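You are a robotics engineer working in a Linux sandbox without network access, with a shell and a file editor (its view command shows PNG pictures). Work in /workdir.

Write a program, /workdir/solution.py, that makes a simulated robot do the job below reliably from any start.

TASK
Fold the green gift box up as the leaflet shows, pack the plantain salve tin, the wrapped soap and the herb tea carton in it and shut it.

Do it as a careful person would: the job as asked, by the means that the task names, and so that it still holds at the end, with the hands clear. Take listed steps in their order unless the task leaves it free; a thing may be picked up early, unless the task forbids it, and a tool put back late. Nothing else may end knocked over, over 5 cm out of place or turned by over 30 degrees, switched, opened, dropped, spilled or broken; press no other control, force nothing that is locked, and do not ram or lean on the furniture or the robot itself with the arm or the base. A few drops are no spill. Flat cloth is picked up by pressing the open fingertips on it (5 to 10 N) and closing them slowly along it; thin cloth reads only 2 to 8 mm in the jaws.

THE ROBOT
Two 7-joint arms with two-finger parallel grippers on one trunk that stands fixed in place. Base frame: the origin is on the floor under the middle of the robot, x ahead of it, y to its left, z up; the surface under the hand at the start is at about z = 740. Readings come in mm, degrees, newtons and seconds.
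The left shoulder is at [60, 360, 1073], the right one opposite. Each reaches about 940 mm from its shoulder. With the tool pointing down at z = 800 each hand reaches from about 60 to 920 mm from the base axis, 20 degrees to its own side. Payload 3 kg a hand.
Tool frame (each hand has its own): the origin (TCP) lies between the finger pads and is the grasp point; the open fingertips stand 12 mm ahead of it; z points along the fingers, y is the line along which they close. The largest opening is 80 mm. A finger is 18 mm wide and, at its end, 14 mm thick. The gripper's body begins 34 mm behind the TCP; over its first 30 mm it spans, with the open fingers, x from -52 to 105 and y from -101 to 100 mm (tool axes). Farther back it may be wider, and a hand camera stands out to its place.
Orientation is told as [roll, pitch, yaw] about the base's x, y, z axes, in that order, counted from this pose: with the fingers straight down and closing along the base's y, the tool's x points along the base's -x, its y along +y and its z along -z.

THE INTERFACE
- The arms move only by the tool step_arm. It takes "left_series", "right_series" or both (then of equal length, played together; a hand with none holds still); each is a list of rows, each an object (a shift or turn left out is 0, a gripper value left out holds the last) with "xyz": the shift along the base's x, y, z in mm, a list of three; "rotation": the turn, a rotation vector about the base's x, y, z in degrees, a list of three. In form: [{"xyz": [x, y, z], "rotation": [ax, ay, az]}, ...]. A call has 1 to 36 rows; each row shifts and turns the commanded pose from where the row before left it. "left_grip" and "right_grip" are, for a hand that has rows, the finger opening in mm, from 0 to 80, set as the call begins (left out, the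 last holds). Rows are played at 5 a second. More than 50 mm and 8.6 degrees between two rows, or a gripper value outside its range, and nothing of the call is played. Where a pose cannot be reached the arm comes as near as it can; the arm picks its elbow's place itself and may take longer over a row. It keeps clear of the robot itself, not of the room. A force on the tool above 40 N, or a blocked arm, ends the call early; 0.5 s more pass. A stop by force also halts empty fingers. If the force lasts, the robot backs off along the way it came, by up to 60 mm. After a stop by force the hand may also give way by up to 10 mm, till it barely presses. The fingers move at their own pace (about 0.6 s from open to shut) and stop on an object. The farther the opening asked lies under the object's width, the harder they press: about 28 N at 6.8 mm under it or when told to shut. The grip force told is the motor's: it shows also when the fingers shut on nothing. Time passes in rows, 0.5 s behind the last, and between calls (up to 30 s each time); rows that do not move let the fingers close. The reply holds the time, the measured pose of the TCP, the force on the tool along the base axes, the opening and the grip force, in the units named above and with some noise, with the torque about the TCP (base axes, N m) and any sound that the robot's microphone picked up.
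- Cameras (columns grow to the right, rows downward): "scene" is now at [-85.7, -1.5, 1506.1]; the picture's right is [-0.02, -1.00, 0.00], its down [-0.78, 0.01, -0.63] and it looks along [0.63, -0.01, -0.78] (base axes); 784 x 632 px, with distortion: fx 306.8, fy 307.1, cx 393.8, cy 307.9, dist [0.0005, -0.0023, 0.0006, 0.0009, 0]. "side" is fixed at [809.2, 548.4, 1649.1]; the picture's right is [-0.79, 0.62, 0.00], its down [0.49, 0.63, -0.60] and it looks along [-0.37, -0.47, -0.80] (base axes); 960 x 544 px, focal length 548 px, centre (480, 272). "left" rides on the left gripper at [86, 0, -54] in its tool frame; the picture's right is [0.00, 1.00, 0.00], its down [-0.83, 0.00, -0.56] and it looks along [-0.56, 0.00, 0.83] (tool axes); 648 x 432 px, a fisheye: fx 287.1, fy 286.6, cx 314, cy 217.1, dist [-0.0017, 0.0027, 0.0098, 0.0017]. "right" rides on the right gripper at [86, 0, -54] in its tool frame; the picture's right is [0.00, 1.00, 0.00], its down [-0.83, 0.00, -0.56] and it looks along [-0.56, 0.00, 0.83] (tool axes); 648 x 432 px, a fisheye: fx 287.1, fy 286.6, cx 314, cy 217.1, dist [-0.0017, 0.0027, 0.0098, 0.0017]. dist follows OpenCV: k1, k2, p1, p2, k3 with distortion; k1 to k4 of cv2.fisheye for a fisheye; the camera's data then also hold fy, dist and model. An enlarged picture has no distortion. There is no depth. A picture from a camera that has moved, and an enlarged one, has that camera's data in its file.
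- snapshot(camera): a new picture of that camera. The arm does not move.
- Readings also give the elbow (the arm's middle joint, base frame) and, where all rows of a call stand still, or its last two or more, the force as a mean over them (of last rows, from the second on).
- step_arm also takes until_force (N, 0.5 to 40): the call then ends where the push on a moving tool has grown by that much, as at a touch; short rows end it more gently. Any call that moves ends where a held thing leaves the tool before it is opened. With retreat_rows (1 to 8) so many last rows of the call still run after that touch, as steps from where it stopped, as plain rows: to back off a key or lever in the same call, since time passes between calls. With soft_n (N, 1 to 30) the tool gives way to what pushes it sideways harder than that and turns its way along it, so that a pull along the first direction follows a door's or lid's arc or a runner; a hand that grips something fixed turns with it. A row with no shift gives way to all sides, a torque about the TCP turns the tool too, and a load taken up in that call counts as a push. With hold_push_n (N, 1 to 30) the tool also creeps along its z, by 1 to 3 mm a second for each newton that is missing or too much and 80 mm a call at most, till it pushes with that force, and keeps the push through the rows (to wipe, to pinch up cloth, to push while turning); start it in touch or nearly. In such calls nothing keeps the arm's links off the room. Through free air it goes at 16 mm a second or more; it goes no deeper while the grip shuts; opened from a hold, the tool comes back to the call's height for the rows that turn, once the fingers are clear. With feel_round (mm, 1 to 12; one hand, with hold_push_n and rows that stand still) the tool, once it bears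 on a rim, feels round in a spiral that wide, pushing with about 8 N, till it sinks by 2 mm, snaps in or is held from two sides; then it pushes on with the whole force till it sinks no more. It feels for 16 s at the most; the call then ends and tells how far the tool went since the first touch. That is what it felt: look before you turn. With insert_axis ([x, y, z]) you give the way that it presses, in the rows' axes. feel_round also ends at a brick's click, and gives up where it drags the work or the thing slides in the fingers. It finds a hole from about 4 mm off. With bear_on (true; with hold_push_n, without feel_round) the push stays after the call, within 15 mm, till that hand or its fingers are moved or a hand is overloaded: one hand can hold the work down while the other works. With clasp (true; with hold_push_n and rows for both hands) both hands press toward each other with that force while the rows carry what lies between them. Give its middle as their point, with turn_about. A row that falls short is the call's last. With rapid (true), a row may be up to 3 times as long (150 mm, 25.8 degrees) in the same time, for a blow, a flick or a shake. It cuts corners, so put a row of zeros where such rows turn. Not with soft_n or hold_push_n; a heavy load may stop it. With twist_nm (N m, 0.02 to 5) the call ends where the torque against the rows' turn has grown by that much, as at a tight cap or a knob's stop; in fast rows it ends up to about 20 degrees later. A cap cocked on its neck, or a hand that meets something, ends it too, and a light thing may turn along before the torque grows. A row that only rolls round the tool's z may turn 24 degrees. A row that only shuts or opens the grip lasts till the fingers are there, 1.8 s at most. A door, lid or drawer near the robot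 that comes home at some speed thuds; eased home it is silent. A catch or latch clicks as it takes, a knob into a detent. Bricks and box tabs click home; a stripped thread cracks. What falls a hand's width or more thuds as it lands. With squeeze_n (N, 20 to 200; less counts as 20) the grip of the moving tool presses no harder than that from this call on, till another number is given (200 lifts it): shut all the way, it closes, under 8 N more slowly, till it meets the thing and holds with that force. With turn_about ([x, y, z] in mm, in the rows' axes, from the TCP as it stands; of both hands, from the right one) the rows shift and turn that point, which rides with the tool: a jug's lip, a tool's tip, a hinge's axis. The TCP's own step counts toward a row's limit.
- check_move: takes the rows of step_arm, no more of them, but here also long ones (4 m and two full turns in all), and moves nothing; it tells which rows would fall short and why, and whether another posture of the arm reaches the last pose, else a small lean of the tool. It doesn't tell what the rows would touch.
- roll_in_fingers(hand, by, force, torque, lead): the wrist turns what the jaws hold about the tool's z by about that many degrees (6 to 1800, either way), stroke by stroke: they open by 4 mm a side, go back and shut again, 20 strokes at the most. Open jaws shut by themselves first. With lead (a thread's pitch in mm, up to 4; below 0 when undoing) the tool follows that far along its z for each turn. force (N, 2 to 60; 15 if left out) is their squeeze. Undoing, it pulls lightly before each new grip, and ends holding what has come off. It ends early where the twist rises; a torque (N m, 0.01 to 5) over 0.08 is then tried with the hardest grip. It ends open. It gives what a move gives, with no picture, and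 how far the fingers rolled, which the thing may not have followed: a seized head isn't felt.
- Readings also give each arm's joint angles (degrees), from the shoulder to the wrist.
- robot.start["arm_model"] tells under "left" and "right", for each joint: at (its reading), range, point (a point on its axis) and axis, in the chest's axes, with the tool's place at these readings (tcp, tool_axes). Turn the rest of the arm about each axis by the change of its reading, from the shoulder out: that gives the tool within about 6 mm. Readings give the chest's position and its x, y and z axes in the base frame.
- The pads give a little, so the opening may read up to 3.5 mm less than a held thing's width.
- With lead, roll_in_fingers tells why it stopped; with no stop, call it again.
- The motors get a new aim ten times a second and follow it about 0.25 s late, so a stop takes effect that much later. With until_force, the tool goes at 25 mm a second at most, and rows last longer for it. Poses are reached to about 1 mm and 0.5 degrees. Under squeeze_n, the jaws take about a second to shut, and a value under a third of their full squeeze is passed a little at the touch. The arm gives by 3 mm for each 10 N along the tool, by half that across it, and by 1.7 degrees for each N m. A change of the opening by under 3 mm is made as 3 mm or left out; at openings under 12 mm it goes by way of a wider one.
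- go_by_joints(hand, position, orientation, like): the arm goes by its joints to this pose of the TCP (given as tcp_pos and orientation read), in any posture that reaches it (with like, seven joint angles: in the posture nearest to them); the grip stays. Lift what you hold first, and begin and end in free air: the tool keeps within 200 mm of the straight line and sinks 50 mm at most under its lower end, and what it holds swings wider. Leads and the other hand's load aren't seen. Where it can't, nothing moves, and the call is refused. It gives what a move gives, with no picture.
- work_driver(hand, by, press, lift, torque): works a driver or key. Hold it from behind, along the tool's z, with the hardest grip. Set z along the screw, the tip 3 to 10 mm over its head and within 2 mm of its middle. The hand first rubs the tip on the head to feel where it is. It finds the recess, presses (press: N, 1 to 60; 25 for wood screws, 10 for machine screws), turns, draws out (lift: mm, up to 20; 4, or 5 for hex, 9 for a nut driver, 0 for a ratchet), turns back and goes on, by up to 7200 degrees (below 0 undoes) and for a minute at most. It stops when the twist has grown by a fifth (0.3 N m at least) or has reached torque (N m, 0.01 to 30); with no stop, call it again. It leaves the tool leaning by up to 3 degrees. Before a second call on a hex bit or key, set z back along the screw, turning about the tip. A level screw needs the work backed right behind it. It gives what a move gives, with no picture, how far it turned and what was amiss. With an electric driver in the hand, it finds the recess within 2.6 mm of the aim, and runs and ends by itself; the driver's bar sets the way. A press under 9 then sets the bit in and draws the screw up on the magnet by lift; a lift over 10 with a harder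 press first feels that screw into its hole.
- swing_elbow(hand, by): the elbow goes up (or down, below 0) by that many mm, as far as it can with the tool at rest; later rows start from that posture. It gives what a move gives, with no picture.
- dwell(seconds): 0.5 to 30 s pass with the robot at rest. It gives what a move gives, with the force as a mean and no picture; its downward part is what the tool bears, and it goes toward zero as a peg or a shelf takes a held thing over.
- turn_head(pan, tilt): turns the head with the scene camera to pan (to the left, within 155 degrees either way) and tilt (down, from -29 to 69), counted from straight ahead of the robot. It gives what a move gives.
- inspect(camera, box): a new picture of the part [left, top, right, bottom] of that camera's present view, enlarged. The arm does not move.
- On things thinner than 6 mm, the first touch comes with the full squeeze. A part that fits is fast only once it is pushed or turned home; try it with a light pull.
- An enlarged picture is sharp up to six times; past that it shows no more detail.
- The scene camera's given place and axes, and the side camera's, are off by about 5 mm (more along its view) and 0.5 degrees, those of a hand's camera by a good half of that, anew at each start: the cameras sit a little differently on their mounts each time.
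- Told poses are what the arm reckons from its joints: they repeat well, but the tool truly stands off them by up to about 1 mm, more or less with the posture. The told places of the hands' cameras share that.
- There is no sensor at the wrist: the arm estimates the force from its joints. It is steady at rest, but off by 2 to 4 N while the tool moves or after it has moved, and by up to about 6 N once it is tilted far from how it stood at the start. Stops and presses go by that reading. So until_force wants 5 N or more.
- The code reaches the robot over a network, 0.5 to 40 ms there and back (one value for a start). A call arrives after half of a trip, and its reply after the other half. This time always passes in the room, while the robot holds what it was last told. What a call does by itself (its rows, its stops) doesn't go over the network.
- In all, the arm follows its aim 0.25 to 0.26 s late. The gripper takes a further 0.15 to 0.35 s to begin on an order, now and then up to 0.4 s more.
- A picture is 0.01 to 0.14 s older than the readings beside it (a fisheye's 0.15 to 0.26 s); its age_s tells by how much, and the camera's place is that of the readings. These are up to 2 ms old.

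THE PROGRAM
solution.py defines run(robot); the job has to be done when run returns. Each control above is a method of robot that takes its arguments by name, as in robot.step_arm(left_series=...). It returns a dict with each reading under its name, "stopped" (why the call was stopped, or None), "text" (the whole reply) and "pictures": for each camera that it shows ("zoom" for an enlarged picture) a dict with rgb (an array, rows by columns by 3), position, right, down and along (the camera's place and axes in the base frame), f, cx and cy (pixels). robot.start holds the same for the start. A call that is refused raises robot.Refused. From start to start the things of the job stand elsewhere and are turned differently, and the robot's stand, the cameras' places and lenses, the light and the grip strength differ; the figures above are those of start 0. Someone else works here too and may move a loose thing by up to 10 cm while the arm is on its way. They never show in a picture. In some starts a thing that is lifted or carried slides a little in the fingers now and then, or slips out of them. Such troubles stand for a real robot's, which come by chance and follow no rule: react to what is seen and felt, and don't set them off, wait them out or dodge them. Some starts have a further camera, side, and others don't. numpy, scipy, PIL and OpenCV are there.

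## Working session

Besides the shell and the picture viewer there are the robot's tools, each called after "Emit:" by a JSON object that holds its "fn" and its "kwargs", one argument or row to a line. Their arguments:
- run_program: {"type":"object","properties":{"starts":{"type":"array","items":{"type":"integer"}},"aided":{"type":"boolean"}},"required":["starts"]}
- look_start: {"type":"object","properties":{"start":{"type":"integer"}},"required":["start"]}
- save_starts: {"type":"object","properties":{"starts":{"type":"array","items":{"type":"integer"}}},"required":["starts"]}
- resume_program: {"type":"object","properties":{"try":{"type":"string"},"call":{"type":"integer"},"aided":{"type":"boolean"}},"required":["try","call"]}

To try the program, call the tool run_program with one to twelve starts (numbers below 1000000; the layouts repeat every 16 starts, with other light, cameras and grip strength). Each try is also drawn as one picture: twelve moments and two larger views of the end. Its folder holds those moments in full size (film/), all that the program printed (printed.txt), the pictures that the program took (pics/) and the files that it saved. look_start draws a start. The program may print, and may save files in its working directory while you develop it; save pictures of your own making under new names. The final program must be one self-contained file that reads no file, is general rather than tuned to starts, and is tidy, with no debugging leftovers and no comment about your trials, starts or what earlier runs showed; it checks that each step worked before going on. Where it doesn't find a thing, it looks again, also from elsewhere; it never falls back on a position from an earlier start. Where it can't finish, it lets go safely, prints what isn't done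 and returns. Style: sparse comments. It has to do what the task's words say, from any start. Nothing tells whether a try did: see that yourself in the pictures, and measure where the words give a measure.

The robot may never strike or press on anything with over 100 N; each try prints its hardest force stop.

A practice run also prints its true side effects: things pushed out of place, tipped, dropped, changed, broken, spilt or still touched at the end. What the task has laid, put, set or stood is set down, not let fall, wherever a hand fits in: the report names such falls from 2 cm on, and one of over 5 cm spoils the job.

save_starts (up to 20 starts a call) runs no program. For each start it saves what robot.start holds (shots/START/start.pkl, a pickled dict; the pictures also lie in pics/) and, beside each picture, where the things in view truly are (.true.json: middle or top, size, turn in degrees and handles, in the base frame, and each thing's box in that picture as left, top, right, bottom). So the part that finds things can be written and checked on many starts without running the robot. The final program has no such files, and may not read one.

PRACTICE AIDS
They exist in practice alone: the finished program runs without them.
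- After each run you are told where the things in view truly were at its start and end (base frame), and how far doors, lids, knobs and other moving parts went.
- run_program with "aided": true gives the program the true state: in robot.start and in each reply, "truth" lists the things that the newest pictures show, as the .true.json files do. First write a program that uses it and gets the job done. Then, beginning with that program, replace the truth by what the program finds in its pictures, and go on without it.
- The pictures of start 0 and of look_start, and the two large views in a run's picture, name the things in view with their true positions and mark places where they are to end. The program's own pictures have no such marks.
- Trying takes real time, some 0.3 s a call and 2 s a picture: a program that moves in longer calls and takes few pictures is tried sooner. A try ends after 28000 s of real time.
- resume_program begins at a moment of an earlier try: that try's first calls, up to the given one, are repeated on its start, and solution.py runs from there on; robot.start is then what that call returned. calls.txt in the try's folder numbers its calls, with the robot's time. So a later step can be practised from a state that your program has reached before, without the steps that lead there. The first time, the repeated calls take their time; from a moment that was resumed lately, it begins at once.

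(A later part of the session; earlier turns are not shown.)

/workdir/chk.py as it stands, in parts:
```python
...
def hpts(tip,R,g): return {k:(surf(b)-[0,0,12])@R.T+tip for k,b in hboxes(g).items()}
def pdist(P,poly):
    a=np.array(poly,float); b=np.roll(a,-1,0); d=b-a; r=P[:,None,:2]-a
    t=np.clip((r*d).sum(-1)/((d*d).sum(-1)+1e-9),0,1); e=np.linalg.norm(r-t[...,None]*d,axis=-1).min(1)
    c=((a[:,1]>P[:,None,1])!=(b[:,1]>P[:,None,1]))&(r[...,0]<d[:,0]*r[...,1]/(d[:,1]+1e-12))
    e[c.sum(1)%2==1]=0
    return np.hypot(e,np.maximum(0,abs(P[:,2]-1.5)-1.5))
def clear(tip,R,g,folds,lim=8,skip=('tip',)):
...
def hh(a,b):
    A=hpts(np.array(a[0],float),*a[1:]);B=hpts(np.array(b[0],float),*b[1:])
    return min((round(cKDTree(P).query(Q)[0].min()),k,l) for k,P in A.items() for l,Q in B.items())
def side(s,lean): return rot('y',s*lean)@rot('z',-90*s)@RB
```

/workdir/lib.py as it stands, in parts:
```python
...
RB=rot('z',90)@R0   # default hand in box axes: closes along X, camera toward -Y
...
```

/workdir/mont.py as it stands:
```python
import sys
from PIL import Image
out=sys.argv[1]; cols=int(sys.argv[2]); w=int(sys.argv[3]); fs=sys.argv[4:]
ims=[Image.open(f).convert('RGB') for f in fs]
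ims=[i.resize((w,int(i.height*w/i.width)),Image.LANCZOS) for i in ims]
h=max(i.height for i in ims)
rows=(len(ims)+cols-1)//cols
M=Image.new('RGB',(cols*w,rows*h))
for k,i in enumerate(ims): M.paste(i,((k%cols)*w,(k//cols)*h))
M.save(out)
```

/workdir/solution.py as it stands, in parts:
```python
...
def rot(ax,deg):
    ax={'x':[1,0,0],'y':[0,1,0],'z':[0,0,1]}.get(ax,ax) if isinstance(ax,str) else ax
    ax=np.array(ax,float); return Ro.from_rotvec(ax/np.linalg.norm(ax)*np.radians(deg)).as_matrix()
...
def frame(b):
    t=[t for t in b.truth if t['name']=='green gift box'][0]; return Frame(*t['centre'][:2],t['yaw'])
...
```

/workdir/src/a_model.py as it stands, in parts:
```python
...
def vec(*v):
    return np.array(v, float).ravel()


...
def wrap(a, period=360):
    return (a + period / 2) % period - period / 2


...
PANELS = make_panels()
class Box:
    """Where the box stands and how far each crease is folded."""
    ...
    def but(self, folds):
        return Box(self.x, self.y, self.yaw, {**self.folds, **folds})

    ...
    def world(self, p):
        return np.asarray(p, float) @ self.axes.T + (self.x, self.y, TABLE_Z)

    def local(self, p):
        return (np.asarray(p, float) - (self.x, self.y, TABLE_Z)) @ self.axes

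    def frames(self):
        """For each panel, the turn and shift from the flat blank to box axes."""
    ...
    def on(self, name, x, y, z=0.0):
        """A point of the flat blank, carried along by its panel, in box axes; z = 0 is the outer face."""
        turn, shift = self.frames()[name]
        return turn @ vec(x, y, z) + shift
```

```bash
cd /workdir && cat > src/b_arms.py <<'E'

TIP = 12.0
DOWN = np.diag([-1.0, 1.0, -1.0])


class Trouble(Exception):
    """A step did not work out."""


def stance(spin=0, right=0, front=0):
    """A hand's axes in box axes. Unspun it closes along X with its camera in front; it leans right and to the front."""
    return rot('x', front) @ rot('y', right) @ rot('z', 90 + spin) @ DOWN


def from_side(s, lean):
    """Reaching in from side s, closing along Y, camera on top."""
    return stance(-90 * s, lean * s)


def camera_out(s, lean=0):
    """Upright on side s, closing along Y, camera away from the box."""
    return stance(90 * s, lean * s)


class Arms:
    """Moves the fingertips through poses, each a point and a matrix of tool axes in the base frame."""

    def __init__(self, robot):
        self.robot, self.reply = robot, robot.start
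        self.aim = {s: self.pose(s) for s in HAND}

    def pose(self, s):
        axes = Rotation.from_euler('xyz', self.reply[HAND[s] + '_orientation'], degrees=True).as_matrix() @ DOWN
        return vec(self.reply[HAND[s] + '_tcp_pos']) + TIP * axes[:, 2], axes

    def force(self, s):
        return vec(self.reply[HAND[s] + '_ft_force'])

    def opening(self, s):
        return self.reply[HAND[s] + '_grip_width']

    def wait(self, seconds):
        self.reply = self.robot.dwell(seconds=seconds)

    @staticmethod
    def split(s, axes):
        """Lean (a rotation vector) and spin, the spin within the range of that hand's wrist."""
        lean = Rotation.align_vectors([axes[:, 2]], [(0, 0, -1)])[0]
        flat = lean.as_matrix().T @ axes @ DOWN
        return vec(*lean.as_rotvec(degrees=True), wrap(np.degrees(np.arctan2(flat[1, 0], flat[0, 0])) - 50 * s) + 50 * s)

    def between(self, s, a, b, n):
        u, v = self.split(s, a[1]), self.split(s, b[1])
        for t in np.arange(1, n + 1) / n:
            w = u + t * (v - u)
            yield a[0] + t * (b[0] - a[0]), Rotation.from_rotvec(w[:3], degrees=True).as_matrix() @ rot('z', w[3]) @ DOWN

    def move(self, ways, step=40, grip=None, **options):
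        """ways: for each hand a list of poses, passed in step with the other's. Returns why it stopped, if it did."""
        tracks = {s: [self.aim[s]] for s in ways}
        for i in range(max(map(len, ways.values()))):
            legs = {s: (tracks[s][-1], way[min(i, len(way) - 1)]) for s, way in ways.items()}
            n = max(max(np.linalg.norm(b[0] - a[0]) / step, np.linalg.norm(self.split(s, b[1]) - self.split(s, a[1])) / 8)
                    for s, (a, b) in legs.items())
            for s, (a, b) in legs.items():
                tracks[s] += self.between(s, a, b, max(1, int(np.ceil(n - 1e-6))))
        self.heard = ''
        for i in range(0, len(next(iter(tracks.values()))) - 1, 36):
            call = {HAND[s] + '_grip': float(width) for s, width in (grip or {}).items()}
            for s, track in tracks.items():
                part = track[i:i + 37]
                call[HAND[s] + '_series'] = [
                    {'xyz': (q - p - TIP * (b - a)[:, 2]).tolist(),
                     'rotation': Rotation.from_matrix(b @ a.T).as_rotvec(degrees=True).tolist()}
                    for (p, a), (q, b) in zip(part, part[1:])]
            self.reply = self.robot.step_arm(**call, **options)
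            self.heard += self.reply['text']
            short = [s for s in ways if HAND[s] + ' hand out of reach' in self.reply['text']]
            for s, track in tracks.items():
                self.aim[s] = self.pose(s) if self.reply['stopped'] or s in short else track[i:i + 37][-1]
            if self.reply['stopped'] or short:
                return self.reply['stopped'] or 'out of reach'
        return None

    def go(self, ways, step=40, grip=None, **options):
        stopped = self.move(ways, step, grip, **options)
        if stopped:
            raise Trouble(f'a move was cut short: {stopped}')

    def set_grip(self, s, width, rows=5, **options):
        self.go({s: [self.aim[s]] * rows}, grip={s: width}, **options)

    def shifted(self, s, *shift):
        return self.aim[s][0] + vec(*shift), self.aim[s][1]

E
cat > src/d_job.py <<'E'

def touching(point, normal, axes, opening=0.0):
    """Where the fingertips have to be so that they touch a face at this point when they push along the normal."""
    corners = np.array([(x, y * (opening / 2 + 14.5), z) for x, z in ((-9, -3), (-6, 0), (6, 0), (9, -3))
                        for y in (-1, 1)]) @ axes.T
    return point - normal * (corners @ normal).max()


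def sweep(a, b, step=5):
    return np.linspace(a, b, int(abs(b - a) / step) + 2)


class Folding:
    """The strokes that fold the box."""

    def at(self, point, axes):
        return self.box.world(point), self.box.axes @ axes

    def here(self, s):
        return self.box.local(self.arms.aim[s][0])

    def offset(self, s, *shift):
        return self.arms.shifted(s, self.box.axes @ vec(*shift))

    def press(self, s, x, y, axes, opening, depth=6):
        rest = touching(vec(x, y, CARD), vec(0, 0, -1), axes, opening)
        self.arms.go({s: [self.at(rest + (0, 0, 80), axes), self.at(rest + (0, 0, 10), axes)]}, grip={s: opening})
        self.arms.go({s: [self.at(rest - (0, 0, depth), axes)]}, 4)
        self.note('press', s)

    def fold_front(self):
        axes = stance(0, 0, 50)
        self.arms.go({-1: [self.at((-60, 0, 160), stance(-180, 0, -25))], 1: [self.at((60, -170, 100), axes)]}, grip={-1: 80, 1: 0})
        self.press(-1, 15, 3, stance(-180, 0, -25), 80, 11)

        def under(a):
            return self.at(self.box.but({'front': a}).on('front', 28, -99.4) + axes @ (7.5, 0, 1.5), axes)
        self.arms.go({1: [self.at((28, -150, -20), axes), under(-25)]}, 25)
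        self.arms.go({1: [under(a) for a in sweep(-25, 142)]}, 6)
        self.arms.wait(8)
        self.note('front held', 1, (0, -50, 20))
        self.arms.go({1: [under(a) for a in sweep(142, 62, 10)]}, 10)
        self.arms.go({1: [self.offset(1, 0, -30, 40)], -1: [self.offset(-1, 0, 0, 100)]})
        self.note('front', 1, (0, -50, 20))

    def grip_front(self, s, x=50, lean=0):
        axes = camera_out(s, lean)
        spot = self.box.on('front', s * x, -52.4 - 32, CARD / 2)
        self.arms.go({s: [self.at(spot + (0, 0, 60), axes), self.at(spot, axes)]}, 25, grip={s: 36})
        self.arms.set_grip(s, 0)
        self.note('grip front', s)

    def fold_back(self):
        axes = from_side(1, 55)

        def behind(a):
            state = self.box.but({'back': a, 'lid': min(7, a / 2), ('wing', 1): min(5, a / 3)})
            return self.at(touching(state.on(('wing', 1), 105, 168), state.frames()['wing', 1][0][:, 2], axes), axes)
        self.arms.go({-1: [self.at((-40, -52, 130), camera_out(-1))], 1: [self.at((190, -60, 130), stance(-30, 20, 20)), self.at((190, 168, 80), axes)]}, grip={-1: 36, 1: 0})
        self.grip_front(-1, 30)
        held, hinge = self.here(-1), vec(0, -52.4, 0)

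        def tipped(a):
            return self.at(hinge + rot('x', a) @ (held - hinge) + (0, 0, a / 15), rot('x', a) @ camera_out(-1))
        self.arms.go({-1: [tipped(a) for a in sweep(0, 26, 4)]})
        self.note('tipped', -1, (0, 80, 20), 220)
        self.arms.go({1: [self.at((170, 168, 24), axes), self.at((105, 168, 24), axes)]}, 25)
        self.arms.go({-1: [tipped(a) for a in sweep(26, 8, 4)]})
        self.arms.set_grip(-1, 36)
        self.arms.go({-1: [self.offset(-1, 0, 0, 70)]})
        self.note('propped', 1, (0, 80, 20), 220)
        self.press(-1, -25, -3, stance(), 80)
        self.arms.go({1: [behind(a) for a in sweep(18, 80)]}, 12)
        self.note('back 80', 1, (0, 50, 70), 200)
        self.arms.go({1: [behind(a) for a in sweep(80, 35, 10)]}, 25)
        self.arms.go({-1: [self.offset(-1, 0, 0, 90)]})
        self.press(-1, -190, 0, camera_out(-1, 12), 50, 8)
        self.arms.go({1: [behind(a) for a in sweep(35, 142)]}, 12)
        self.arms.wait(8)
        self.note('back held', 1, (0, 0, 50), 170)
        self.arms.go({1: [behind(a) for a in sweep(142, 70, 10)]}, 25)
        self.arms.go({1: [self.offset(1, 80, 0, 0)]})
        self.note('back', 1, (0, 20, 70), 200)

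E
cat > src/y_dev.py <<'E'

np.set_printoptions(precision=1, suppress=True, linewidth=200)
NAMES = {'front wall': 'front', 'back wall': 'back', 'lid': 'lid', 'tuck flap': 'tuck'}
for _s, _h in HAND.items():
    NAMES.update({f'{_h} front ear': ('front ear', _s), f'{_h} back ear': ('back ear', _s), f'{_h} lid wing': ('wing', _s),
                  f'{_h} outer wall': ('outer', _s), f'{_h} wall top': ('top', _s), f'{_h} inner wall': ('inner', _s)})


def short(n):
    return n if isinstance(n, str) else {'front ear': 'fe', 'back ear': 'be'}.get(n[0], n[0]) + 'LR'[n[1] > 0]


class Dev(Folding):
    def __init__(self, robot, box=None):
        self.robot, self.arms, self.box = robot, Arms(robot), box
        self.cams = {}
        self.cam = 'side'

    def peek(self, P, size, cam):
        if cam not in self.cams or cam in ('left', 'right'):
            self.cams[cam] = self.robot.snapshot(camera=cam)['pictures'][cam]
        p = self.cams[cam]
        d = vec(P) - p['position']; z = d @ p['along']
        u, v = p['cx'] + p['f'] * (d @ p['right']) / z, p['cy'] + p['f'] * (d @ p['down']) / z
        H, W = p['rgb'].shape[:2]; h = size * p['f'] / z * .75; w = h * W / H
        r = self.robot.inspect(camera=cam, box=[int(max(0, u - w)), int(max(0, v - h)), int(min(W, u + w)), int(min(H, v + h))])
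        return r.get('truth') or []

    def note(self, what, s=None, at=None, size=130, cam=None):
        t = f"[{self.arms.reply['time_s']:.0f}] {what}:"
        if s:
            t += f" {HAND[s][0]} p{self.box.local(self.arms.pose(s)[0])} e{(self.arms.pose(s)[0] - self.arms.aim[s][0]) @ self.box.axes} F{self.arms.force(s) @ self.box.axes} g{self.arms.opening(s)}"
        if at is not None:
            self.truth = self.peek(self.box.world(at), size, cam or self.cam)
            self.seen = {NAMES[x['name'][15:]]: x['now'] for x in self.truth if 'now' in x}
            t += ' ' + ' '.join(f'{short(n)}={a:.0f}' for n, a in self.seen.items() if abs(a) > .7)
            for x in self.truth:
                if x['name'] == 'green gift box':
                    t += f" box{self.box.local(x['centre'])} yaw{x['yaw'] - self.box.yaw:.1f} tilt{x['tilt']}"
        extra = [l for l in getattr(self.arms, 'heard', '').split('\n') if l and not l.startswith(('left_', 'right_', 'left joints', 'right joints', 'time_s', 'chest', 'head'))]
        self.arms.heard = ''
        print(t, *extra)

E
cat > exp.py <<'E'
def run(robot):
    j=Dev(robot,Box(611,-10,-88.8)); A=j.arms
    P={-1:(-125,10),1:(125,10)}
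    def hold(z): return {s:[j.at((*P[s],z),camera_out(s))] for s in HAND}
    A.go(hold(120),grip={-1:0,1:0}); A.go(hold(12)); A.go(hold(0),4)
    j.note('pressed',1)
    j.box=Box(611,-10,-69); A.go(hold(0),8); j.note('turn',1,(0,0,0),250)
    j.box=Box(611,-10,-89); A.go(hold(0),8); j.note('turn',1,(0,0,0),250)
    j.box=Box(573,-10,-89); A.go(hold(0),8); j.note('drag',1,(0,0,0),250)
    A.go(hold(120))
    t=[x for x in j.truth if x['name']=='green gift box'][0]
    j.box=Box(*t['centre'][:2],t['yaw']); print(t['centre'],t['yaw'])
    if t['centre'][0]>580: return
    j.fold_front(); j.box.folds['front']=j.seen['front']
    j.fold_back()
E
cat > dev.sh <<'E'
#!/bin/bash
cd /workdir; cat src/[a-x]_*.py src/y_dev.py ${1:-exp.py} > solution.py; python3 -m py_compile solution.py
E
chmod +x dev.sh; ./dev.sh
```

```text
(no output)
```

Emit:
{"fn": "run_program", "kwargs": {
  "starts": [15],
  "aided": true
}}

```text
start 15: the program ran to its end; ended at 92 s after 45 calls; force stops 0; side effects: gift left inner is still touched; picture: runs/017_start15/film.png
truly, at the start (base frame, mm): green gift box middle [611.0, -10.0, 741.0], turned -89.0 degrees; plantain salve tin middle [721.0, 208.0, 749.0], turned -94.0 degrees; green gift box inside top [615.0, -10.0, 743.0], turned -89.0 degrees; wrapped soap middle [591.0, 286.0, 749.0], turned 25.0 degrees; herb tea carton middle [736.0, -393.0, 749.0], turned -177.0 degrees; green gift box right front ear middle [534.0, -125.0, 741.0], turned to -0.0 degrees (shut 90.0, open 0.0); green gift box right wall top middle [614.0, -164.0, 741.0], turned to 0.0 degrees (shut 90.0, open 0.0); green gift box right outer wall middle [613.0, -132.0, 741.0], turned to -0.0 degrees (shut 90.0, open 0.0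); green gift box right inner wall middle [615.0, -195.0, 741.0], turned to 0.0 degrees (shut 90.0, open 0.0); green gift box front wall middle [530.0, -12.0, 741.0], turned to -0.0 degrees (shut 90.0, open 0.0); green gift box left inner wall middle [607.0, 175.0, 741.0], turned to 0.0 degrees (shut 90.0, open 0.0); green gift box left front ear middle [529.0, 101.0, 741.0], turned to -0.0 degrees (shut 90.0, open 0.0); green gift box right back ear middle [693.0, -122.0, 741.0], turned to 0.0 degrees (shut 90.0, open 0.0); green gift box left wall top middle [608.0, 143.0, 741.0], turned to 0.0 degrees (shut 90.0, open 0.0); green gift box left outer wall middle [608.0, 112.0, 741.0], turned to -0.0 degrees (shut 90.0, open 0.0); green gift box back wall middle [692.0, -9.0, 741.0], turned to -0.0 degrees (shut 90.0, open 0.0)
truly, at the end (base frame, mm): green gift box middle [569.0, -12.0, 742.0], turned -89.0 degrees; plantain salve tin middle [721.0, 208.0, 749.0], turned -94.0 degrees; green gift box inside top [573.0, -12.0, 743.0], turned -89.0 degrees; wrapped soap middle [591.0, 286.0, 749.0], turned 25.0 degrees; herb tea carton middle [736.0, -393.0, 749.0], turned -177.0 degrees; green gift box left inner wall middle [565.0, 173.0, 741.0], turned to -0.0 degrees (shut 90.0, open 0.0); green gift box left wall top middle [566.0, 142.0, 741.0], turned to 0.0 degrees (shut 90.0, open 0.0); green gift box left outer wall middle [566.0, 110.0, 742.0], turned to -0.0 degrees (shut 90.0, open 0.0); green gift box left front ear middle [510.0, 100.0, 768.0], turned to -0.8 degrees (shut 90.0, open 0.0); green gift box left back ear middle [646.0, 102.0, 742.0], turned to 0.1 degrees (shut 90.0, open 0.0); green gift box right back ear middle [651.0, -123.0,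 742.0], turned to 0.1 degrees (shut 90.0, open 0.0); green gift box right inner wall middle [572.0, -197.0, 742.0], turned to -0.0 degrees (shut 90.0, open 0.0); green gift box right lid wing middle [732.0, -112.0, 742.0], turned to 0.1 degrees (shut 90.0, open 0.0); green gift box right wall top middle [572.0, -166.0, 742.0], turned to 0.1 degrees (shut 90.0, open 0.0); green gift box right outer wall middle [571.0, -134.0, 742.0], turned to 0.1 degrees (shut 90.0, open 0.0); green gift box left lid wing middle [728.0, 94.0, 742.0], turned to 0.0 degrees (shut 90.0, open 0.0)
truly, parts that move: green gift box right front ear turns from 90 (shut) to 0 (open) degrees: -0 at the start, -11.4 to -0 on the way, -0.8 at the end; green gift box right wall top turns from 90 (shut) to 0 (open) degrees: 0 at the start, 0 to 0.1 on the way, 0.1 at the end; green gift box right outer wall turns from 90 (shut) to 0 (open) degrees: -0 at the start, -0 to 0.1 on the way, 0.1 at the end; green gift box right inner wall turns from 90 (shut) to 0 (open) degrees: 0 at the start, 0 to 0 on the way, -0 at the end; green gift box front wall turns from 90 (shut) to 0 (open) degrees: -0 at the start, -0 to 140.2 on the way, 82 at the end; green gift box left inner wall turns from 90 (shut) to 0 (open) degrees: 0 at the start, 0 to 0 on the way, -0 at the end; green gift box left front ear turns from 90 (shut) to 0 (open) degrees: -0 at the start, -11.4 to -0 on the way, -0.8 at the end; green gift box right back ear turns from 90 (shut) to 0 (open) degrees: 0 at the start, 0 to 0.1 on the way, 0.1 at the end
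[5] pressed: r p[125.6  10.4   3.2] e[0.6 0.4 3.2] F[ 0.8 -1.   7. ] g0.0
[7] turn: r p[124.8   9.5   3.1] e[-0.2 -0.5  3.1] F[-0.1 -5.4  7.4] g0.0  box[ 1.2 -2.6  1. ] yaw-3.0 tilt0
[9] turn: r p[124.   11.1   3.2] e[-1.   1.1  3.2] F[-2.   2.1  4.8] g0.0  box[ 0.9 -4.   2. ] yaw0.0 tilt0
[10] drag: r p[125.6  11.    3.2] e[0.6 1.  3.2] F[0.1 4.8 5.9] g0.0  box[ 1. -0.  1.] yaw0.0 tilt0
[573.0, -11.0, 741.0] -89.0
[18] press: l p[15.1  3.2  6.8] e[ 0.1  0.2 12.3] F[-6.4 -8.3 30.1] g79.5
[36] front held: r p[ 27.3 -22.5  29.3] e[-0.7 -2.5  4.4] F[ 2.5 -5.4  6.9] g0.0 front=140 feR=-11 feL=-11 box[1. 2. 1.] yaw0.0 tilt0
[40] front: r p[  27.6 -110.    75.3] e[-0.4 -0.6 -0.3] F[ 0.7  2.4 -3.3] g0.0 front=83 feR=-1 feL=-1 box[1. 1. 2.] yaw0.0 tilt0
[50] grip front: l p[-30.  -56.7  32.9] e[ 0.  -0.3 -0.3] F[ 0.2 -0.7  0.7] g3.0
[52] tipped: l p[-30.8 -71.6  29.9] e[-0.8 -1.   0. ] F[0.6 1.9 0.1] g3.0 front=64 feL=-1 feR=-1 box[-1.1 -5.   2. ] yaw0.0 tilt0
[59] propped: r p[104.5 168.   24.1] e[-0.5  0.   0.1] F[-3.   1.1 -0.8] g0.0 front=82 feL=-1 feR=-1 box[ 0.9 -5.   2. ] yaw0.0 tilt0
[63] press: l p[-24.5  -2.7   3.2] e[0.5 0.3 6.2] F[-0.3 -3.2 14. ] g79.9
[67] back 80: r p[105.9  78.8 116.2] e[-0.5 -1.1  0.8] F[-3.7  2.6 -1.6] g0.0 front=82 feL=-1 feR=-1 box[ 0.9 -4.   1. ] yaw0.0 tilt0
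[74] press: l p[-190.8   -0.6    4.8] e[-0.8 -0.6  8.5] F[-0.8 -7.3 22.5] g49.6
[88] back held: r p[105.4 -37.7  77. ] e[-0.6 -0.7  0.7] F[-3.   3.1  1.4] g0.0 feR=-1 feL=-1 front=82 box[ 0.9 -4.   2. ] yaw0.0 tilt0
[92] back: r p[185.3 101.  109.3] e[-1.2  0.6  0.7] F[-3.3  1.2 -1.2] g0.0 feL=-1 box[ 0.9 -4.   2. ] yaw0.0 tilt0
```

```bash
cd /workdir && ls runs/017_start15/pics | grep png; cat runs/017_start15/calls.txt | cut -c1-60 | head -50; python3 mont.py v/a.png 2 900 $(ls runs/017_start15/pics/*zoom.png | sed -n 4,7p)
```

```text
000_left.png
000_right.png
000_scene.png
000_side.png
006_side.png
007_zoom.png
009_zoom.png
012_zoom.png
023_zoom.png
026_zoom.png
033_zoom.png
039_zoom.png
044_zoom.png
055_zoom.png
058_zoom.png
1 3.1 s step_arm
2 4.2 s step_arm
3 5.4 s step_arm
4 7.1 s step_arm
5 7.1 s snapshot
6 7.1 s inspect
7 8.8 s step_arm
8 8.9 s inspect
9 10.4 s step_arm
10 10.4 s inspect
11 11.7 s step_arm
12 14.8 s step_arm
13 16.4 s step_arm
14 18.1 s step_arm
15 20.4 s step_arm
16 27.9 s step_arm
17 36.4 s dwell
18 36.4 s inspect
19 39.0 s step_arm
20 40.2 s step_arm
21 40.2 s inspect
22 46.9 s step_arm
23 48.4 s step_arm
24 50.4 s step_arm
25 52.5 s step_arm
26 52.5 s inspect
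27 54.2 s step_arm
28 55.9 s step_arm
29 57.9 s step_arm
30 58.8 s step_arm
31 58.8 s inspect
32 62.1 s step_arm
33 63.4 s step_arm
34 66.8 s step_arm
35 66.8 s inspect
36 68.5 s step_arm
37 69.6 s step_arm
38 72.9 s step_arm
39 74.4 s step_arm
40 79.7 s step_arm
41 88.2 s dwell
42 88.2 s inspect
43 90.6 s step_arm
44 92.2 s step_arm
45 92.2 s inspect
```

View /workdir/v/a.png

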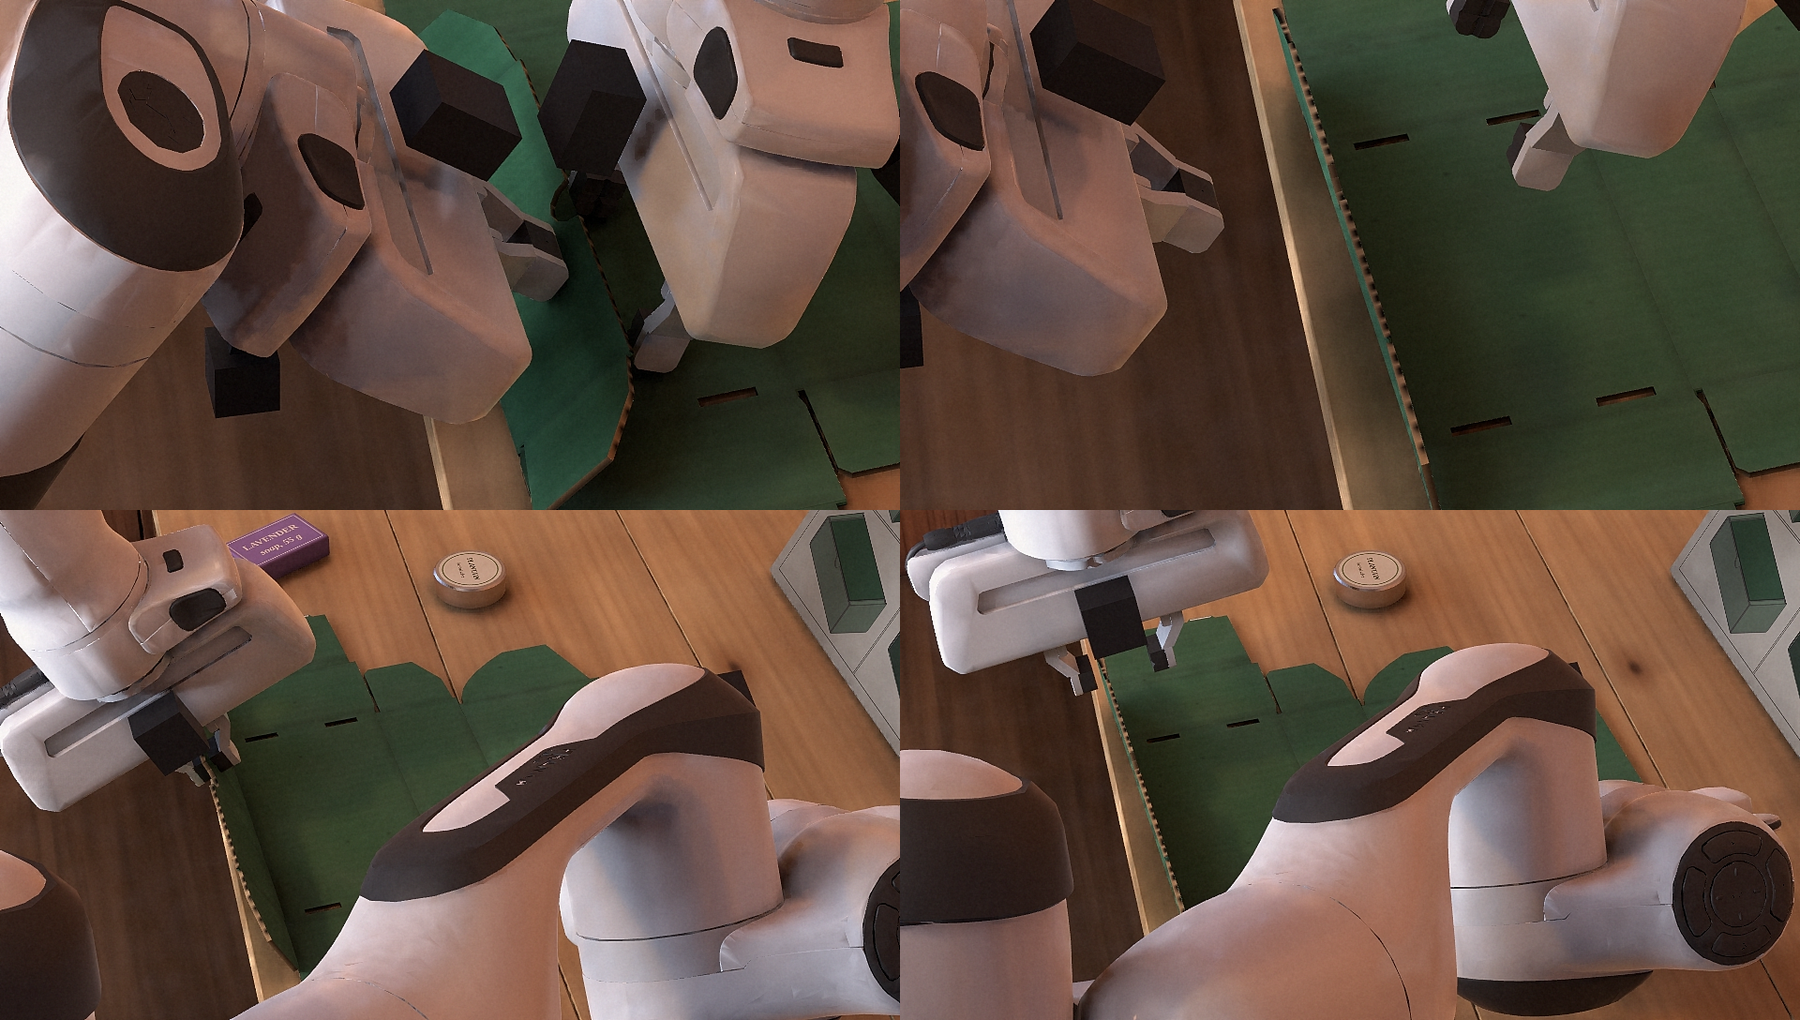

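```bash
cd /workdir && cat > exp.py <<'E'
def run(robot):
    j=Dev(robot,Box(573,-11,-89)); A=j.arms; j.cam='scene'
    A.go({1:[j.offset(1,100,-100,100)]})
    held, hinge = j.here(-1), vec(0, -56, 0)
    def tipped(a,z=0):
        return j.at(hinge + rot('x', a) @ (held - hinge) + (0, 0, 1+z), rot('x', a) @ camera_out(-1))
    A.wait(1); j.note('rest',-1)
    for a in (25,30,35,40,50):
        A.go({-1:[tipped(a)]*2}); j.note(a,-1,(60,40,20),130)
    A.go({-1:[tipped(35,60)]*2}); A.wait(1); j.note('lift',-1,(60,40,20),130)
    A.go({-1:[tipped(0,150)]*2},15); A.wait(1); j.note('hang',-1,(60,40,120),130)
    A.go({-1:[tipped(30,60),tipped(30),tipped(0)]},15); A.set_grip(-1,40); j.note('free',-1,(60,0,20),130)
E
./dev.sh
```

```text
(no output)
```

Emit:
{"fn": "resume_program", "kwargs": {
  "try": "017_start15",
  "call": 24,
  "aided": true
}}

```text
start 15: the program ran to its end; ended at 71 s after 22 calls; force stops 0; side effects: none; picture: runs/018_start15/film.png
truly, at the start (base frame, mm): green gift box middle [611.0, -10.0, 741.0], turned -89.0 degrees; plantain salve tin middle [721.0, 208.0, 749.0], turned -94.0 degrees; green gift box inside top [615.0, -10.0, 743.0], turned -89.0 degrees; wrapped soap middle [591.0, 286.0, 749.0], turned 25.0 degrees; herb tea carton middle [736.0, -393.0, 749.0], turned -177.0 degrees; green gift box right front ear middle [534.0, -125.0, 741.0], turned to -0.0 degrees (shut 90.0, open 0.0); green gift box right wall top middle [614.0, -164.0, 741.0], turned to 0.0 degrees (shut 90.0, open 0.0); green gift box right outer wall middle [613.0, -132.0, 741.0], turned to -0.0 degrees (shut 90.0, open 0.0); green gift box right inner wall middle [615.0, -195.0, 741.0], turned to 0.0 degrees (shut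 90.0, open 0.0); green gift box front wall middle [530.0, -12.0, 741.0], turned to -0.0 degrees (shut 90.0, open 0.0); green gift box left inner wall middle [607.0, 175.0, 741.0], turned to 0.0 degrees (shut 90.0, open 0.0); green gift box left front ear middle [529.0, 101.0, 741.0], turned to -0.0 degrees (shut 90.0, open 0.0); green gift box right back ear middle [693.0, -122.0, 741.0], turned to 0.0 degrees (shut 90.0, open 0.0); green gift box left wall top middle [608.0, 143.0, 741.0], turned to 0.0 degrees (shut 90.0, open 0.0); green gift box left outer wall middle [608.0, 112.0, 741.0], turned to -0.0 degrees (shut 90.0, open 0.0); green gift box back wall middle [692.0, -9.0, 741.0], turned to -0.0 degrees (shut 90.0, open 0.0)
truly, at the end (base frame, mm): green gift box middle [569.0, -10.0, 742.0], turned -89.0 degrees; plantain salve tin middle [721.0, 208.0, 749.0], turned -94.0 degrees; green gift box inside top [573.0, -10.0, 743.0], turned -89.0 degrees; wrapped soap middle [591.0, 286.0, 749.0], turned 25.0 degrees; herb tea carton middle [736.0, -393.0, 749.0], turned -177.0 degrees; green gift box front wall middle [512.0, -11.0, 769.0], turned to 82.8 degrees (shut 90.0, open 0.0); green gift box left front ear middle [510.0, 102.0, 768.0], turned to -0.8 degrees (shut 90.0, open 0.0); green gift box left outer wall middle [566.0, 112.0, 742.0], turned to 0.5 degrees (shut 90.0, open 0.0); green gift box left wall top middle [566.0, 144.0, 742.0], turned to 0.1 degrees (shut 90.0, open 0.0); green gift box right front ear middle [514.0, -124.0, 768.0], turned to -0.8 degrees (shut 90.0, open 0.0); green gift box back wall middle [650.0, -9.0, 742.0], turned to -0.1 degrees (shut 90.0, open 0.0); green gift box left back ear middle [646.0, 104.0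, 742.0], turned to 0.1 degrees (shut 90.0, open 0.0); green gift box right outer wall middle [571.0, -132.0, 742.0], turned to 0.4 degrees (shut 90.0, open 0.0); green gift box left inner wall middle [565.0, 175.0, 742.0], turned to -0.0 degrees (shut 90.0, open 0.0); green gift box right wall top middle [571.0, -164.0, 742.0], turned to 0.1 degrees (shut 90.0, open 0.0); green gift box right back ear middle [650.0, -122.0, 742.0], turned to 0.5 degrees (shut 90.0, open 0.0)
truly, parts that move: green gift box right front ear turns from 90 (shut) to 0 (open) degrees: -0 at the start, -11.4 to -0 on the way, -0.8 at the end; green gift box right wall top turns from 90 (shut) to 0 (open) degrees: 0 at the start, 0 to 0.1 on the way, 0.1 at the end; green gift box right outer wall turns from 90 (shut) to 0 (open) degrees: -0 at the start, -0 to 0.5 on the way, 0.4 at the end; green gift box right inner wall turns from 90 (shut) to 0 (open) degrees: 0 at the start, 0 to 0 on the way, -0 at the end; green gift box front wall turns from 90 (shut) to 0 (open) degrees: -0 at the start, -0 to 140.2 on the way, 82.8 at the end; green gift box left inner wall turns from 90 (shut) to 0 (open) degrees: 0 at the start, 0 to 0 on the way, -0 at the end; green gift box left front ear turns from 90 (shut) to 0 (open) degrees: -0 at the start, -11.4 to -0 on the way, -0.8 at the end; green gift box right back ear turns from 90 (shut) to 0 (open) degrees: 0 at the start, 0 to 0.5 on the way, 0.5 at the end
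[53] rest: l p[-30.4 -56.6  32.7] e[-0.4  0.2  0. ] F[-0.1  0.3  0.3] g3.0
[55] 25: l p[-29.8 -70.5  30.3] e[ 0.1  0.1 -0. ] F[-0.4  0.4 -0.2] g3.0 front=65 feL=-1 feR=-1 box[-0.1 -4.   2. ] yaw1.0 tilt0
[56] 30: l p[-30.3 -72.9  29. ] e[-0.4  0.1  0.1] F[-0.5 -0.1  1. ] g3.0 front=60 feL=-1 feR=-1 box[-0.1 -4.   2. ] yaw0.0 tilt0
[57] 35: l p[-29.7 -75.9  27.5] e[ 0.3 -0.5  0.1] F[ 0.9 -0.3  1.7] g3.0 front=55 feL=-1 feR=-1 box[ 0.9 -5.   2. ] yaw0.0 tilt0
[58] 40: l p[-30.6 -77.4  25.9] e[-0.7  0.2  0.3] F[-0.6  0.4  0.5] g3.0 front=52 feL=-1 feR=-1 box[-1.1 -4.   3. ] yaw0.0 tilt1
[59] 50: l p[-30.2 -82.   21.8] e[-0.3 -0.4  0.4] F[-0.7 -0.5  3.1] g3.0 front=50 feL=-1 outerL=1 feR=-1 box[-0.1 -5.  11. ] yaw0.0 tilt10
[62] lift: l p[-30.2 -75.3  87.2] e[-0.2  0.1 -0.2] F[ 0.7  1.7 -0.3] g3.0 front=48 feL=-1 outerL=1 feR=-1 box[-0.1 -5.  53. ] yaw0.0 tilt8
[65] hang: l p[-30.3 -57.3 183.3] e[-0.3 -0.5 -0.4] F[-0.1  0.7  0.5] g3.0 front=62 feL=-1 outerL=1 feR=-1 box[ -1.2 -11.  125. ] yaw0.0 tilt28
[71] free: l p[-30.1 -56.9  33.5] e[-0.1 -0.1 -0.2] F[0.2 0.6 1.8] g40.0 front=83 feL=-1 feR=-1 box[-1.1 -4.   2. ] yaw0.0 tilt0
```

```bash
cd /workdir
python3 - <<'E'
import re
s=open('/workdir/src/d_job.py').read()
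a=s.index("        held, hinge = self.here(-1)"); b=s.index("        self.arms.set_grip(-1, 36)")
s=s[:a]+'''        self.raise_back(behind, axes)

    def raise_back(self, behind=None, axes=None):
        axes = from_side(1, 55)

        def behind(a):
            state = self.box.but({'back': a, 'lid': min(7, a / 2), ('wing', 1): min(5, a / 3)})
            return self.at(touching(state.on(('wing', 1), 105, 168), state.frames()['wing', 1][0][:, 2], axes), axes)
        held, hinge = self.here(-1), vec(0, -52.4, 0)

        def tipped(a, z):
            return self.at(hinge + rot('x', a) @ (held - hinge) + (0, 0, z), rot('x', a) @ camera_out(-1))
        self.arms.go({-1: [tipped(18, 3), tipped(36, 5), tipped(36, 85)]}, 20)
        self.note('tipped', -1, (100, 130, 60), 120)
        self.arms.go({1: [self.at((170, 168, 24), axes), self.at((114, 168, 24), axes)]}, 25)
        self.arms.go({-1: [tipped(36, 5), tipped(18, 3), tipped(7, 1)], 1: [self.at((106, 168, 24), axes)]}, 20)
'''+s[b:]
s=s.replace("self.note('propped', 1, (0, 80, 20), 220)","self.note('propped', 1, (60, 130, 20), 120)")
s=s.replace("self.note('back 80', 1, (0, 50, 70), 200)","self.note('back 80', 1, (40, 70, 110), 110)")
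s=s.replace("self.note('back held', 1, (0, 0, 50), 170)","self.note('back held', 1, (50, 0, 50), 110)")
s=s.replace("self.note('back', 1, (0, 20, 70), 200)","self.note('back', 1, (0, 50, 110), 140)")
open('/workdir/src/d_job.py','w').write(s)
E
cat > exp.py <<'E'
def run(robot):
    j=Dev(robot,Box(573,-11,-89)); A=j.arms; j.cam='scene'
    j.raise_back()
E
./dev.sh
```

```text
(no output)
```

Emit:
{"fn": "resume_program", "kwargs": {
  "try": "017_start15",
  "call": 24,
  "aided": true
}}

```text
start 15: the program ran to its end; ended at 94 s after 22 calls; force stops 0; side effects: gift left inner is still touched; picture: runs/019_start15/film.png
truly, at the start (base frame, mm): green gift box middle [611.0, -10.0, 741.0], turned -89.0 degrees; plantain salve tin middle [721.0, 208.0, 749.0], turned -94.0 degrees; green gift box inside top [615.0, -10.0, 743.0], turned -89.0 degrees; wrapped soap middle [591.0, 286.0, 749.0], turned 25.0 degrees; herb tea carton middle [736.0, -393.0, 749.0], turned -177.0 degrees; green gift box right front ear middle [534.0, -125.0, 741.0], turned to -0.0 degrees (shut 90.0, open 0.0); green gift box right wall top middle [614.0, -164.0, 741.0], turned to 0.0 degrees (shut 90.0, open 0.0); green gift box right outer wall middle [613.0, -132.0, 741.0], turned to -0.0 degrees (shut 90.0, open 0.0); green gift box right inner wall middle [615.0, -195.0, 741.0], turned to 0.0 degrees (shut 90.0, open 0.0); green gift box front wall middle [530.0, -12.0, 741.0], turned to -0.0 degrees (shut 90.0, open 0.0); green gift box left inner wall middle [607.0, 175.0, 741.0], turned to 0.0 degrees (shut 90.0, open 0.0); green gift box left front ear middle [529.0, 101.0, 741.0], turned to -0.0 degrees (shut 90.0, open 0.0); green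 gift box right back ear middle [693.0, -122.0, 741.0], turned to 0.0 degrees (shut 90.0, open 0.0); green gift box left wall top middle [608.0, 143.0, 741.0], turned to 0.0 degrees (shut 90.0, open 0.0); green gift box left outer wall middle [608.0, 112.0, 741.0], turned to -0.0 degrees (shut 90.0, open 0.0); green gift box back wall middle [692.0, -9.0, 741.0], turned to -0.0 degrees (shut 90.0, open 0.0)
truly, at the end (base frame, mm): green gift box middle [569.0, -7.0, 742.0], turned -87.0 degrees; plantain salve tin middle [721.0, 208.0, 749.0], turned -94.0 degrees; green gift box inside top [573.0, -7.0, 743.0], turned -87.0 degrees; wrapped soap middle [591.0, 286.0, 749.0], turned 25.0 degrees; herb tea carton middle [736.0, -393.0, 749.0], turned -177.0 degrees; green gift box left inner wall middle [558.0, 178.0, 741.0], turned to 0.1 degrees (shut 90.0, open 0.0); green gift box left wall top middle [560.0, 147.0, 741.0], turned to -0.1 degrees (shut 90.0, open 0.0); green gift box left outer wall middle [562.0, 115.0, 742.0], turned to -0.0 degrees (shut 90.0, open 0.0); green gift box left front ear middle [506.0, 103.0, 768.0], turned to -1.4 degrees (shut 90.0, open 0.0); green gift box left back ear middle [642.0, 110.0, 744.0], turned to 0.1 degrees (shut 90.0, open 0.0); green gift box right back ear middle [654.0, -115.0, 744.0], turned to 0.1 degrees (shut 90.0, open 0.0); green gift box right inner wall middle [579.0, -192.0, 743.0], turned to -0.0 degrees (shut 90.0, open 0.0); green gift box right lid wing middle [734.0, -99.0, 759.0], turned to 23.1 degrees (shut 90.0, open 0.0); green gift box right wall top middle [577.0, -161.0, 742.0], turned to 0.0 degrees (shut 90.0, open 0.0); green gift box right outer wall middle [575.0, -129.0, 742.0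], turned to 0.7 degrees (shut 90.0, open 0.0); green gift box left lid wing middle [723.0, 104.0, 750.0], turned to 0.0 degrees (shut 90.0, open 0.0)
truly, parts that move: green gift box right front ear turns from 90 (shut) to 0 (open) degrees: -0 at the start, -1.1 to -0 on the way, -1.1 at the end; green gift box right wall top turns from 90 (shut) to 0 (open) degrees: 0 at the start, 0 to 0 on the way, 0 at the end; green gift box right outer wall turns from 90 (shut) to 0 (open) degrees: -0 at the start, -0 to 0.8 on the way, 0.7 at the end; green gift box right inner wall turns from 90 (shut) to 0 (open) degrees: 0 at the start, 0 to 0 on the way, -0 at the end; green gift box front wall turns from 90 (shut) to 0 (open) degrees: -0 at the start, -0 to 94.7 on the way, 82.5 at the end; green gift box left inner wall turns from 90 (shut) to 0 (open) degrees: 0 at the start, 0 to 0.1 on the way, 0.1 at the end; green gift box left front ear turns from 90 (shut) to 0 (open) degrees: -0 at the start, -1.4 to -0 on the way, -1.4 at the end; green gift box right back ear turns from 90 (shut) to 0 (open) degrees: 0 at the start, 0 to 0.1 on the way, 0.1 at the end
[53] tipped: l p[-30.6 -75.3 108.5] e[-0.7 -0.1 -0.4] F[ 0.1  0.4 -1.8] g3.0 front=52 feL=-1 feR=-1 box[-1.1 -4.  80. ] yaw0.0 tilt2
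[60] propped: r p[105.6 168.7  24.2] e[-0.4  0.7  0.2] F[-2.7  0.5 -0.8] g0.0 wingR=3 front=83 feL=-1 outerL=2 feR=-1 outerR=1 box[-3.1 -4.9 14. ] yaw1.0 tilt11
[65] press: l p[-25.8  -2.5   3.3] e[-0.8  0.5  6.3] F[-4.2 -2.2 15.6] g79.9
[68] back 80: r p[106.6  79.5 115.7] e[ 0.2 -0.4  0.3] F[-3.2  2.4 -1.5] g0.0 front=82 back=5 outerL=1 feL=-1 wingR=23 feR=-1 box[-4.1 -3.9  1. ] yaw2.0 tilt0
[76] press: l p[-191.    -0.5    4.7] e[-1.  -0.5  8.5] F[-0.  -7.6 22.3] g49.6
[90] back held: r p[106.1 -35.9  77.2] e[0.  1.1 1. ] F[-3.5  1.3  0. ] g0.0 feR=-1 feL=-1 front=82 box[-4.1 -3.9  2. ] yaw2.0 tilt0
[94] back: r p[186.6 101.4 109.4] e[0.1 0.9 0.8] F[-5.2  1.4 -0.5] g0.0 feL=-1 wingR=23 box[-4.1 -3.9  2. ] yaw2.0 tilt0
```

```bash
cd /workdir && cat > t1.py <<'E'
from chk import *
exec(open('src/d_job.py').read().split('class ')[0])
B=Box(0,0,0)
def fingerhit(tip,R,f):
    fr=B.but(f).frames(); H=hpts(tip,R,0)
    for n in ('lid','tuck',('wing',1)):
        T,t=fr[n]
        for k in H:
            if k[:3] in('tip','mid','roo'):
                Q=(H[k]-t)@T; d=pdist(Q,PANELS[n][3])
                if d.min()<.3: return k,n,Q[d.argmin()][:2]
for lean,spin,X0,Y0 in ((50,0,64,216),(50,20,64,214),(55,30,62,212),(45,15,62,222)):
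  R=rot('z',spin)@side(1,lean); print(lean,spin,X0,Y0)
  for a in (10,20,35,50,70,85,110,130,143):
    f={'front':85,'back':a,'lid':min(a/2,9)}
    n=B.but(f).frames()['lid'][0][:,2]
    C=np.array([(x,y*14.5,z) for x,z in((-9,-3),(-6,0),(6,0),(9,-3)) for y in(-1,1)])@R.T
    tip=B.but(f).on('lid',X0,Y0)-C[(C@n).argmax()]
    hit=None
    while (h:=fingerhit(tip,R,f)): f['back']+=1; hit=h
    print('  ',a,f['back'],tip,hit,clear(tip,R,0,f,8,('tip','mid','root')), hh((tip,R,0),((-25,-3,3),RB,80)) if 60<a<90 else '')
E
python3 t1.py
```

```text
50 0 64 216
   10 14 [ 67.5 226.4  28.7] ('tip-1', 'tuck', array([ 75.5, 218.4])) body/wing1:1 
   20 23 [ 67.5 214.4  62.5] ('tip-1', 'tuck', array([ 75.5, 220.5]))  
   35 38 [ 67.5 191.3  98.3] ('tip-1', 'tuck', array([ 75.5, 222.5]))  
   50 52 [ 67.5 159.7 126.9] ('tip-1', 'tuck', array([ 75.5, 224.1]))  
   70 71 [ 67.5 108.2 150.6] ('tip-1', 'tuck', array([ 77.4, 217.8]))  (56, 'cam', 'link')
   85 87 [ 55.9  65.9 169.7] ('mid-1', 'tuck', array([ 75.5, 235.2]))  (24, 'cam', 'link')
   110 111 [ 55.9  -2.9 154. ] ('tip-1', 'tuck', array([ 61.7, 214.3]))  
   130 131 [ 55.9 -49.2 121.2] ('tip-1', 'tuck', array([ 61.7, 214.7]))  
   143 144 [ 55.9 -72.   92.2] ('tip-1', 'tuck', array([ 61.7, 215.1]))  
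50 20 64 214
   10 14 [ 62.3 224.8  28.2] ('mid-1', 'tuck', array([ 76.4, 229.8])) body/wing1:2 
   20 23 [ 62.3 213.   61.6] ('tip-1', 'tuck', array([ 74.8, 221.9]))  
   35 37 [ 62.3 190.2  96.9] ('tip-1', 'tuck', array([ 74.8, 223.4]))  
   50 51 [ 62.3 159.  125.2] ('tip-1', 'tuck', array([ 74.8, 224.3]))  
   70 71 [ 62.3 108.2 148.6] ('tip-1', 'tuck', array([ 61.8, 212. ]))  (51, 'cam', 'link')
   85 86 [ 62.7  66.5 158.1] ('tip-1', 'tuck', array([ 62.2, 216.3]))  (29, 'cam', 'link')
   110 111 [ 55.4  -4.2 151.9] ('tip-1', 'tuck', array([ 65.8, 211.7]))  
   130 131 [ 55.4 -49.9 119.5] ('tip-1', 'tuck', array([ 65.8, 212. ]))  
   143 144 [ 55.4 -72.5  90.8] ('tip-1', 'lid', array([ 64.6, 209.3]))  
55 30 62 212
   10 14 [ 57.1 221.9  27.4] ('mid-1', 'tuck', array([ 76.3, 224.3])) body/tuck:6 body/wing1:3 
   20 23 [ 57.1 210.3  60.3] ('mid-1', 'tuck', array([ 76.3, 226. ])) body/tuck:6 body/wing1:8 
   35 36 [ 57.1 187.9  95.3] ('tip-1', 'tuck', array([ 72.6, 222.4])) body/tuck:8 
   50 51 [ 57.1 157.1 123.2] ('tip-1', 'lid', array([ 59.9, 209.9]))  
   70 71 [ 57.1 106.9 146.4] ('tip-1', 'lid', array([ 59.9, 210.1]))  (58, 'cam', 'link')
   85 86 [ 57.7  66.  155.8] ('tip-1', 'tuck', array([ 60.5, 214.5]))  (36, 'cam', 'link')
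   110 111 [ 51.8  -4.7 150.4] ('tip-1', 'lid', array([ 63.5, 209.4]))  
   130 131 [ 51.8 -49.8 118.5] ('tip-1', 'lid', array([ 63.5, 209.7]))  
   143 144 [ 51.8 -72.2  90.2] ('tip-1', 'lid', array([ 63.5, 210.1]))  
45 15 62 222
   10 15 [ 62.3 232.8  30.6] ('mid-1', 'tuck', array([ 76.9, 227.6])) body/wing1:5 
   20 25 [ 62.3 220.3  65.8] ('mid-1', 'tuck', array([ 76.9, 230.4]))  
   35 39 [ 62.3 196.2 102.8] ('mid-1', 'tuck', array([ 76.9, 233.3]))  
   50 53 [ 62.3 163.4 132.4] ('mid-1', 'tuck', array([ 76.9, 235.4]))  
   70 72 [ 62.3 110.  156.8] ('mid-1', 'tuck', array([ 77.8, 236.2]))  (46, 'cam', 'link')
   85 86 [ 62.3  66.1 166.5] ('tip-1', 'tuck', array([ 60. , 224.2]))  (20, 'cam', 'link')
   110 111 [ 54.1  -7.5 158.5] ('tip-1', 'tuck', array([ 64. , 219.9]))  
   130 131 [ 54.1 -55.3 124.4] ('tip-1', 'tuck', array([ 64. , 220.2]))  
   143 144 [ 54.1 -78.9  94.2] ('tip-1', 'tuck', array([ 64. , 220.5]))  
```

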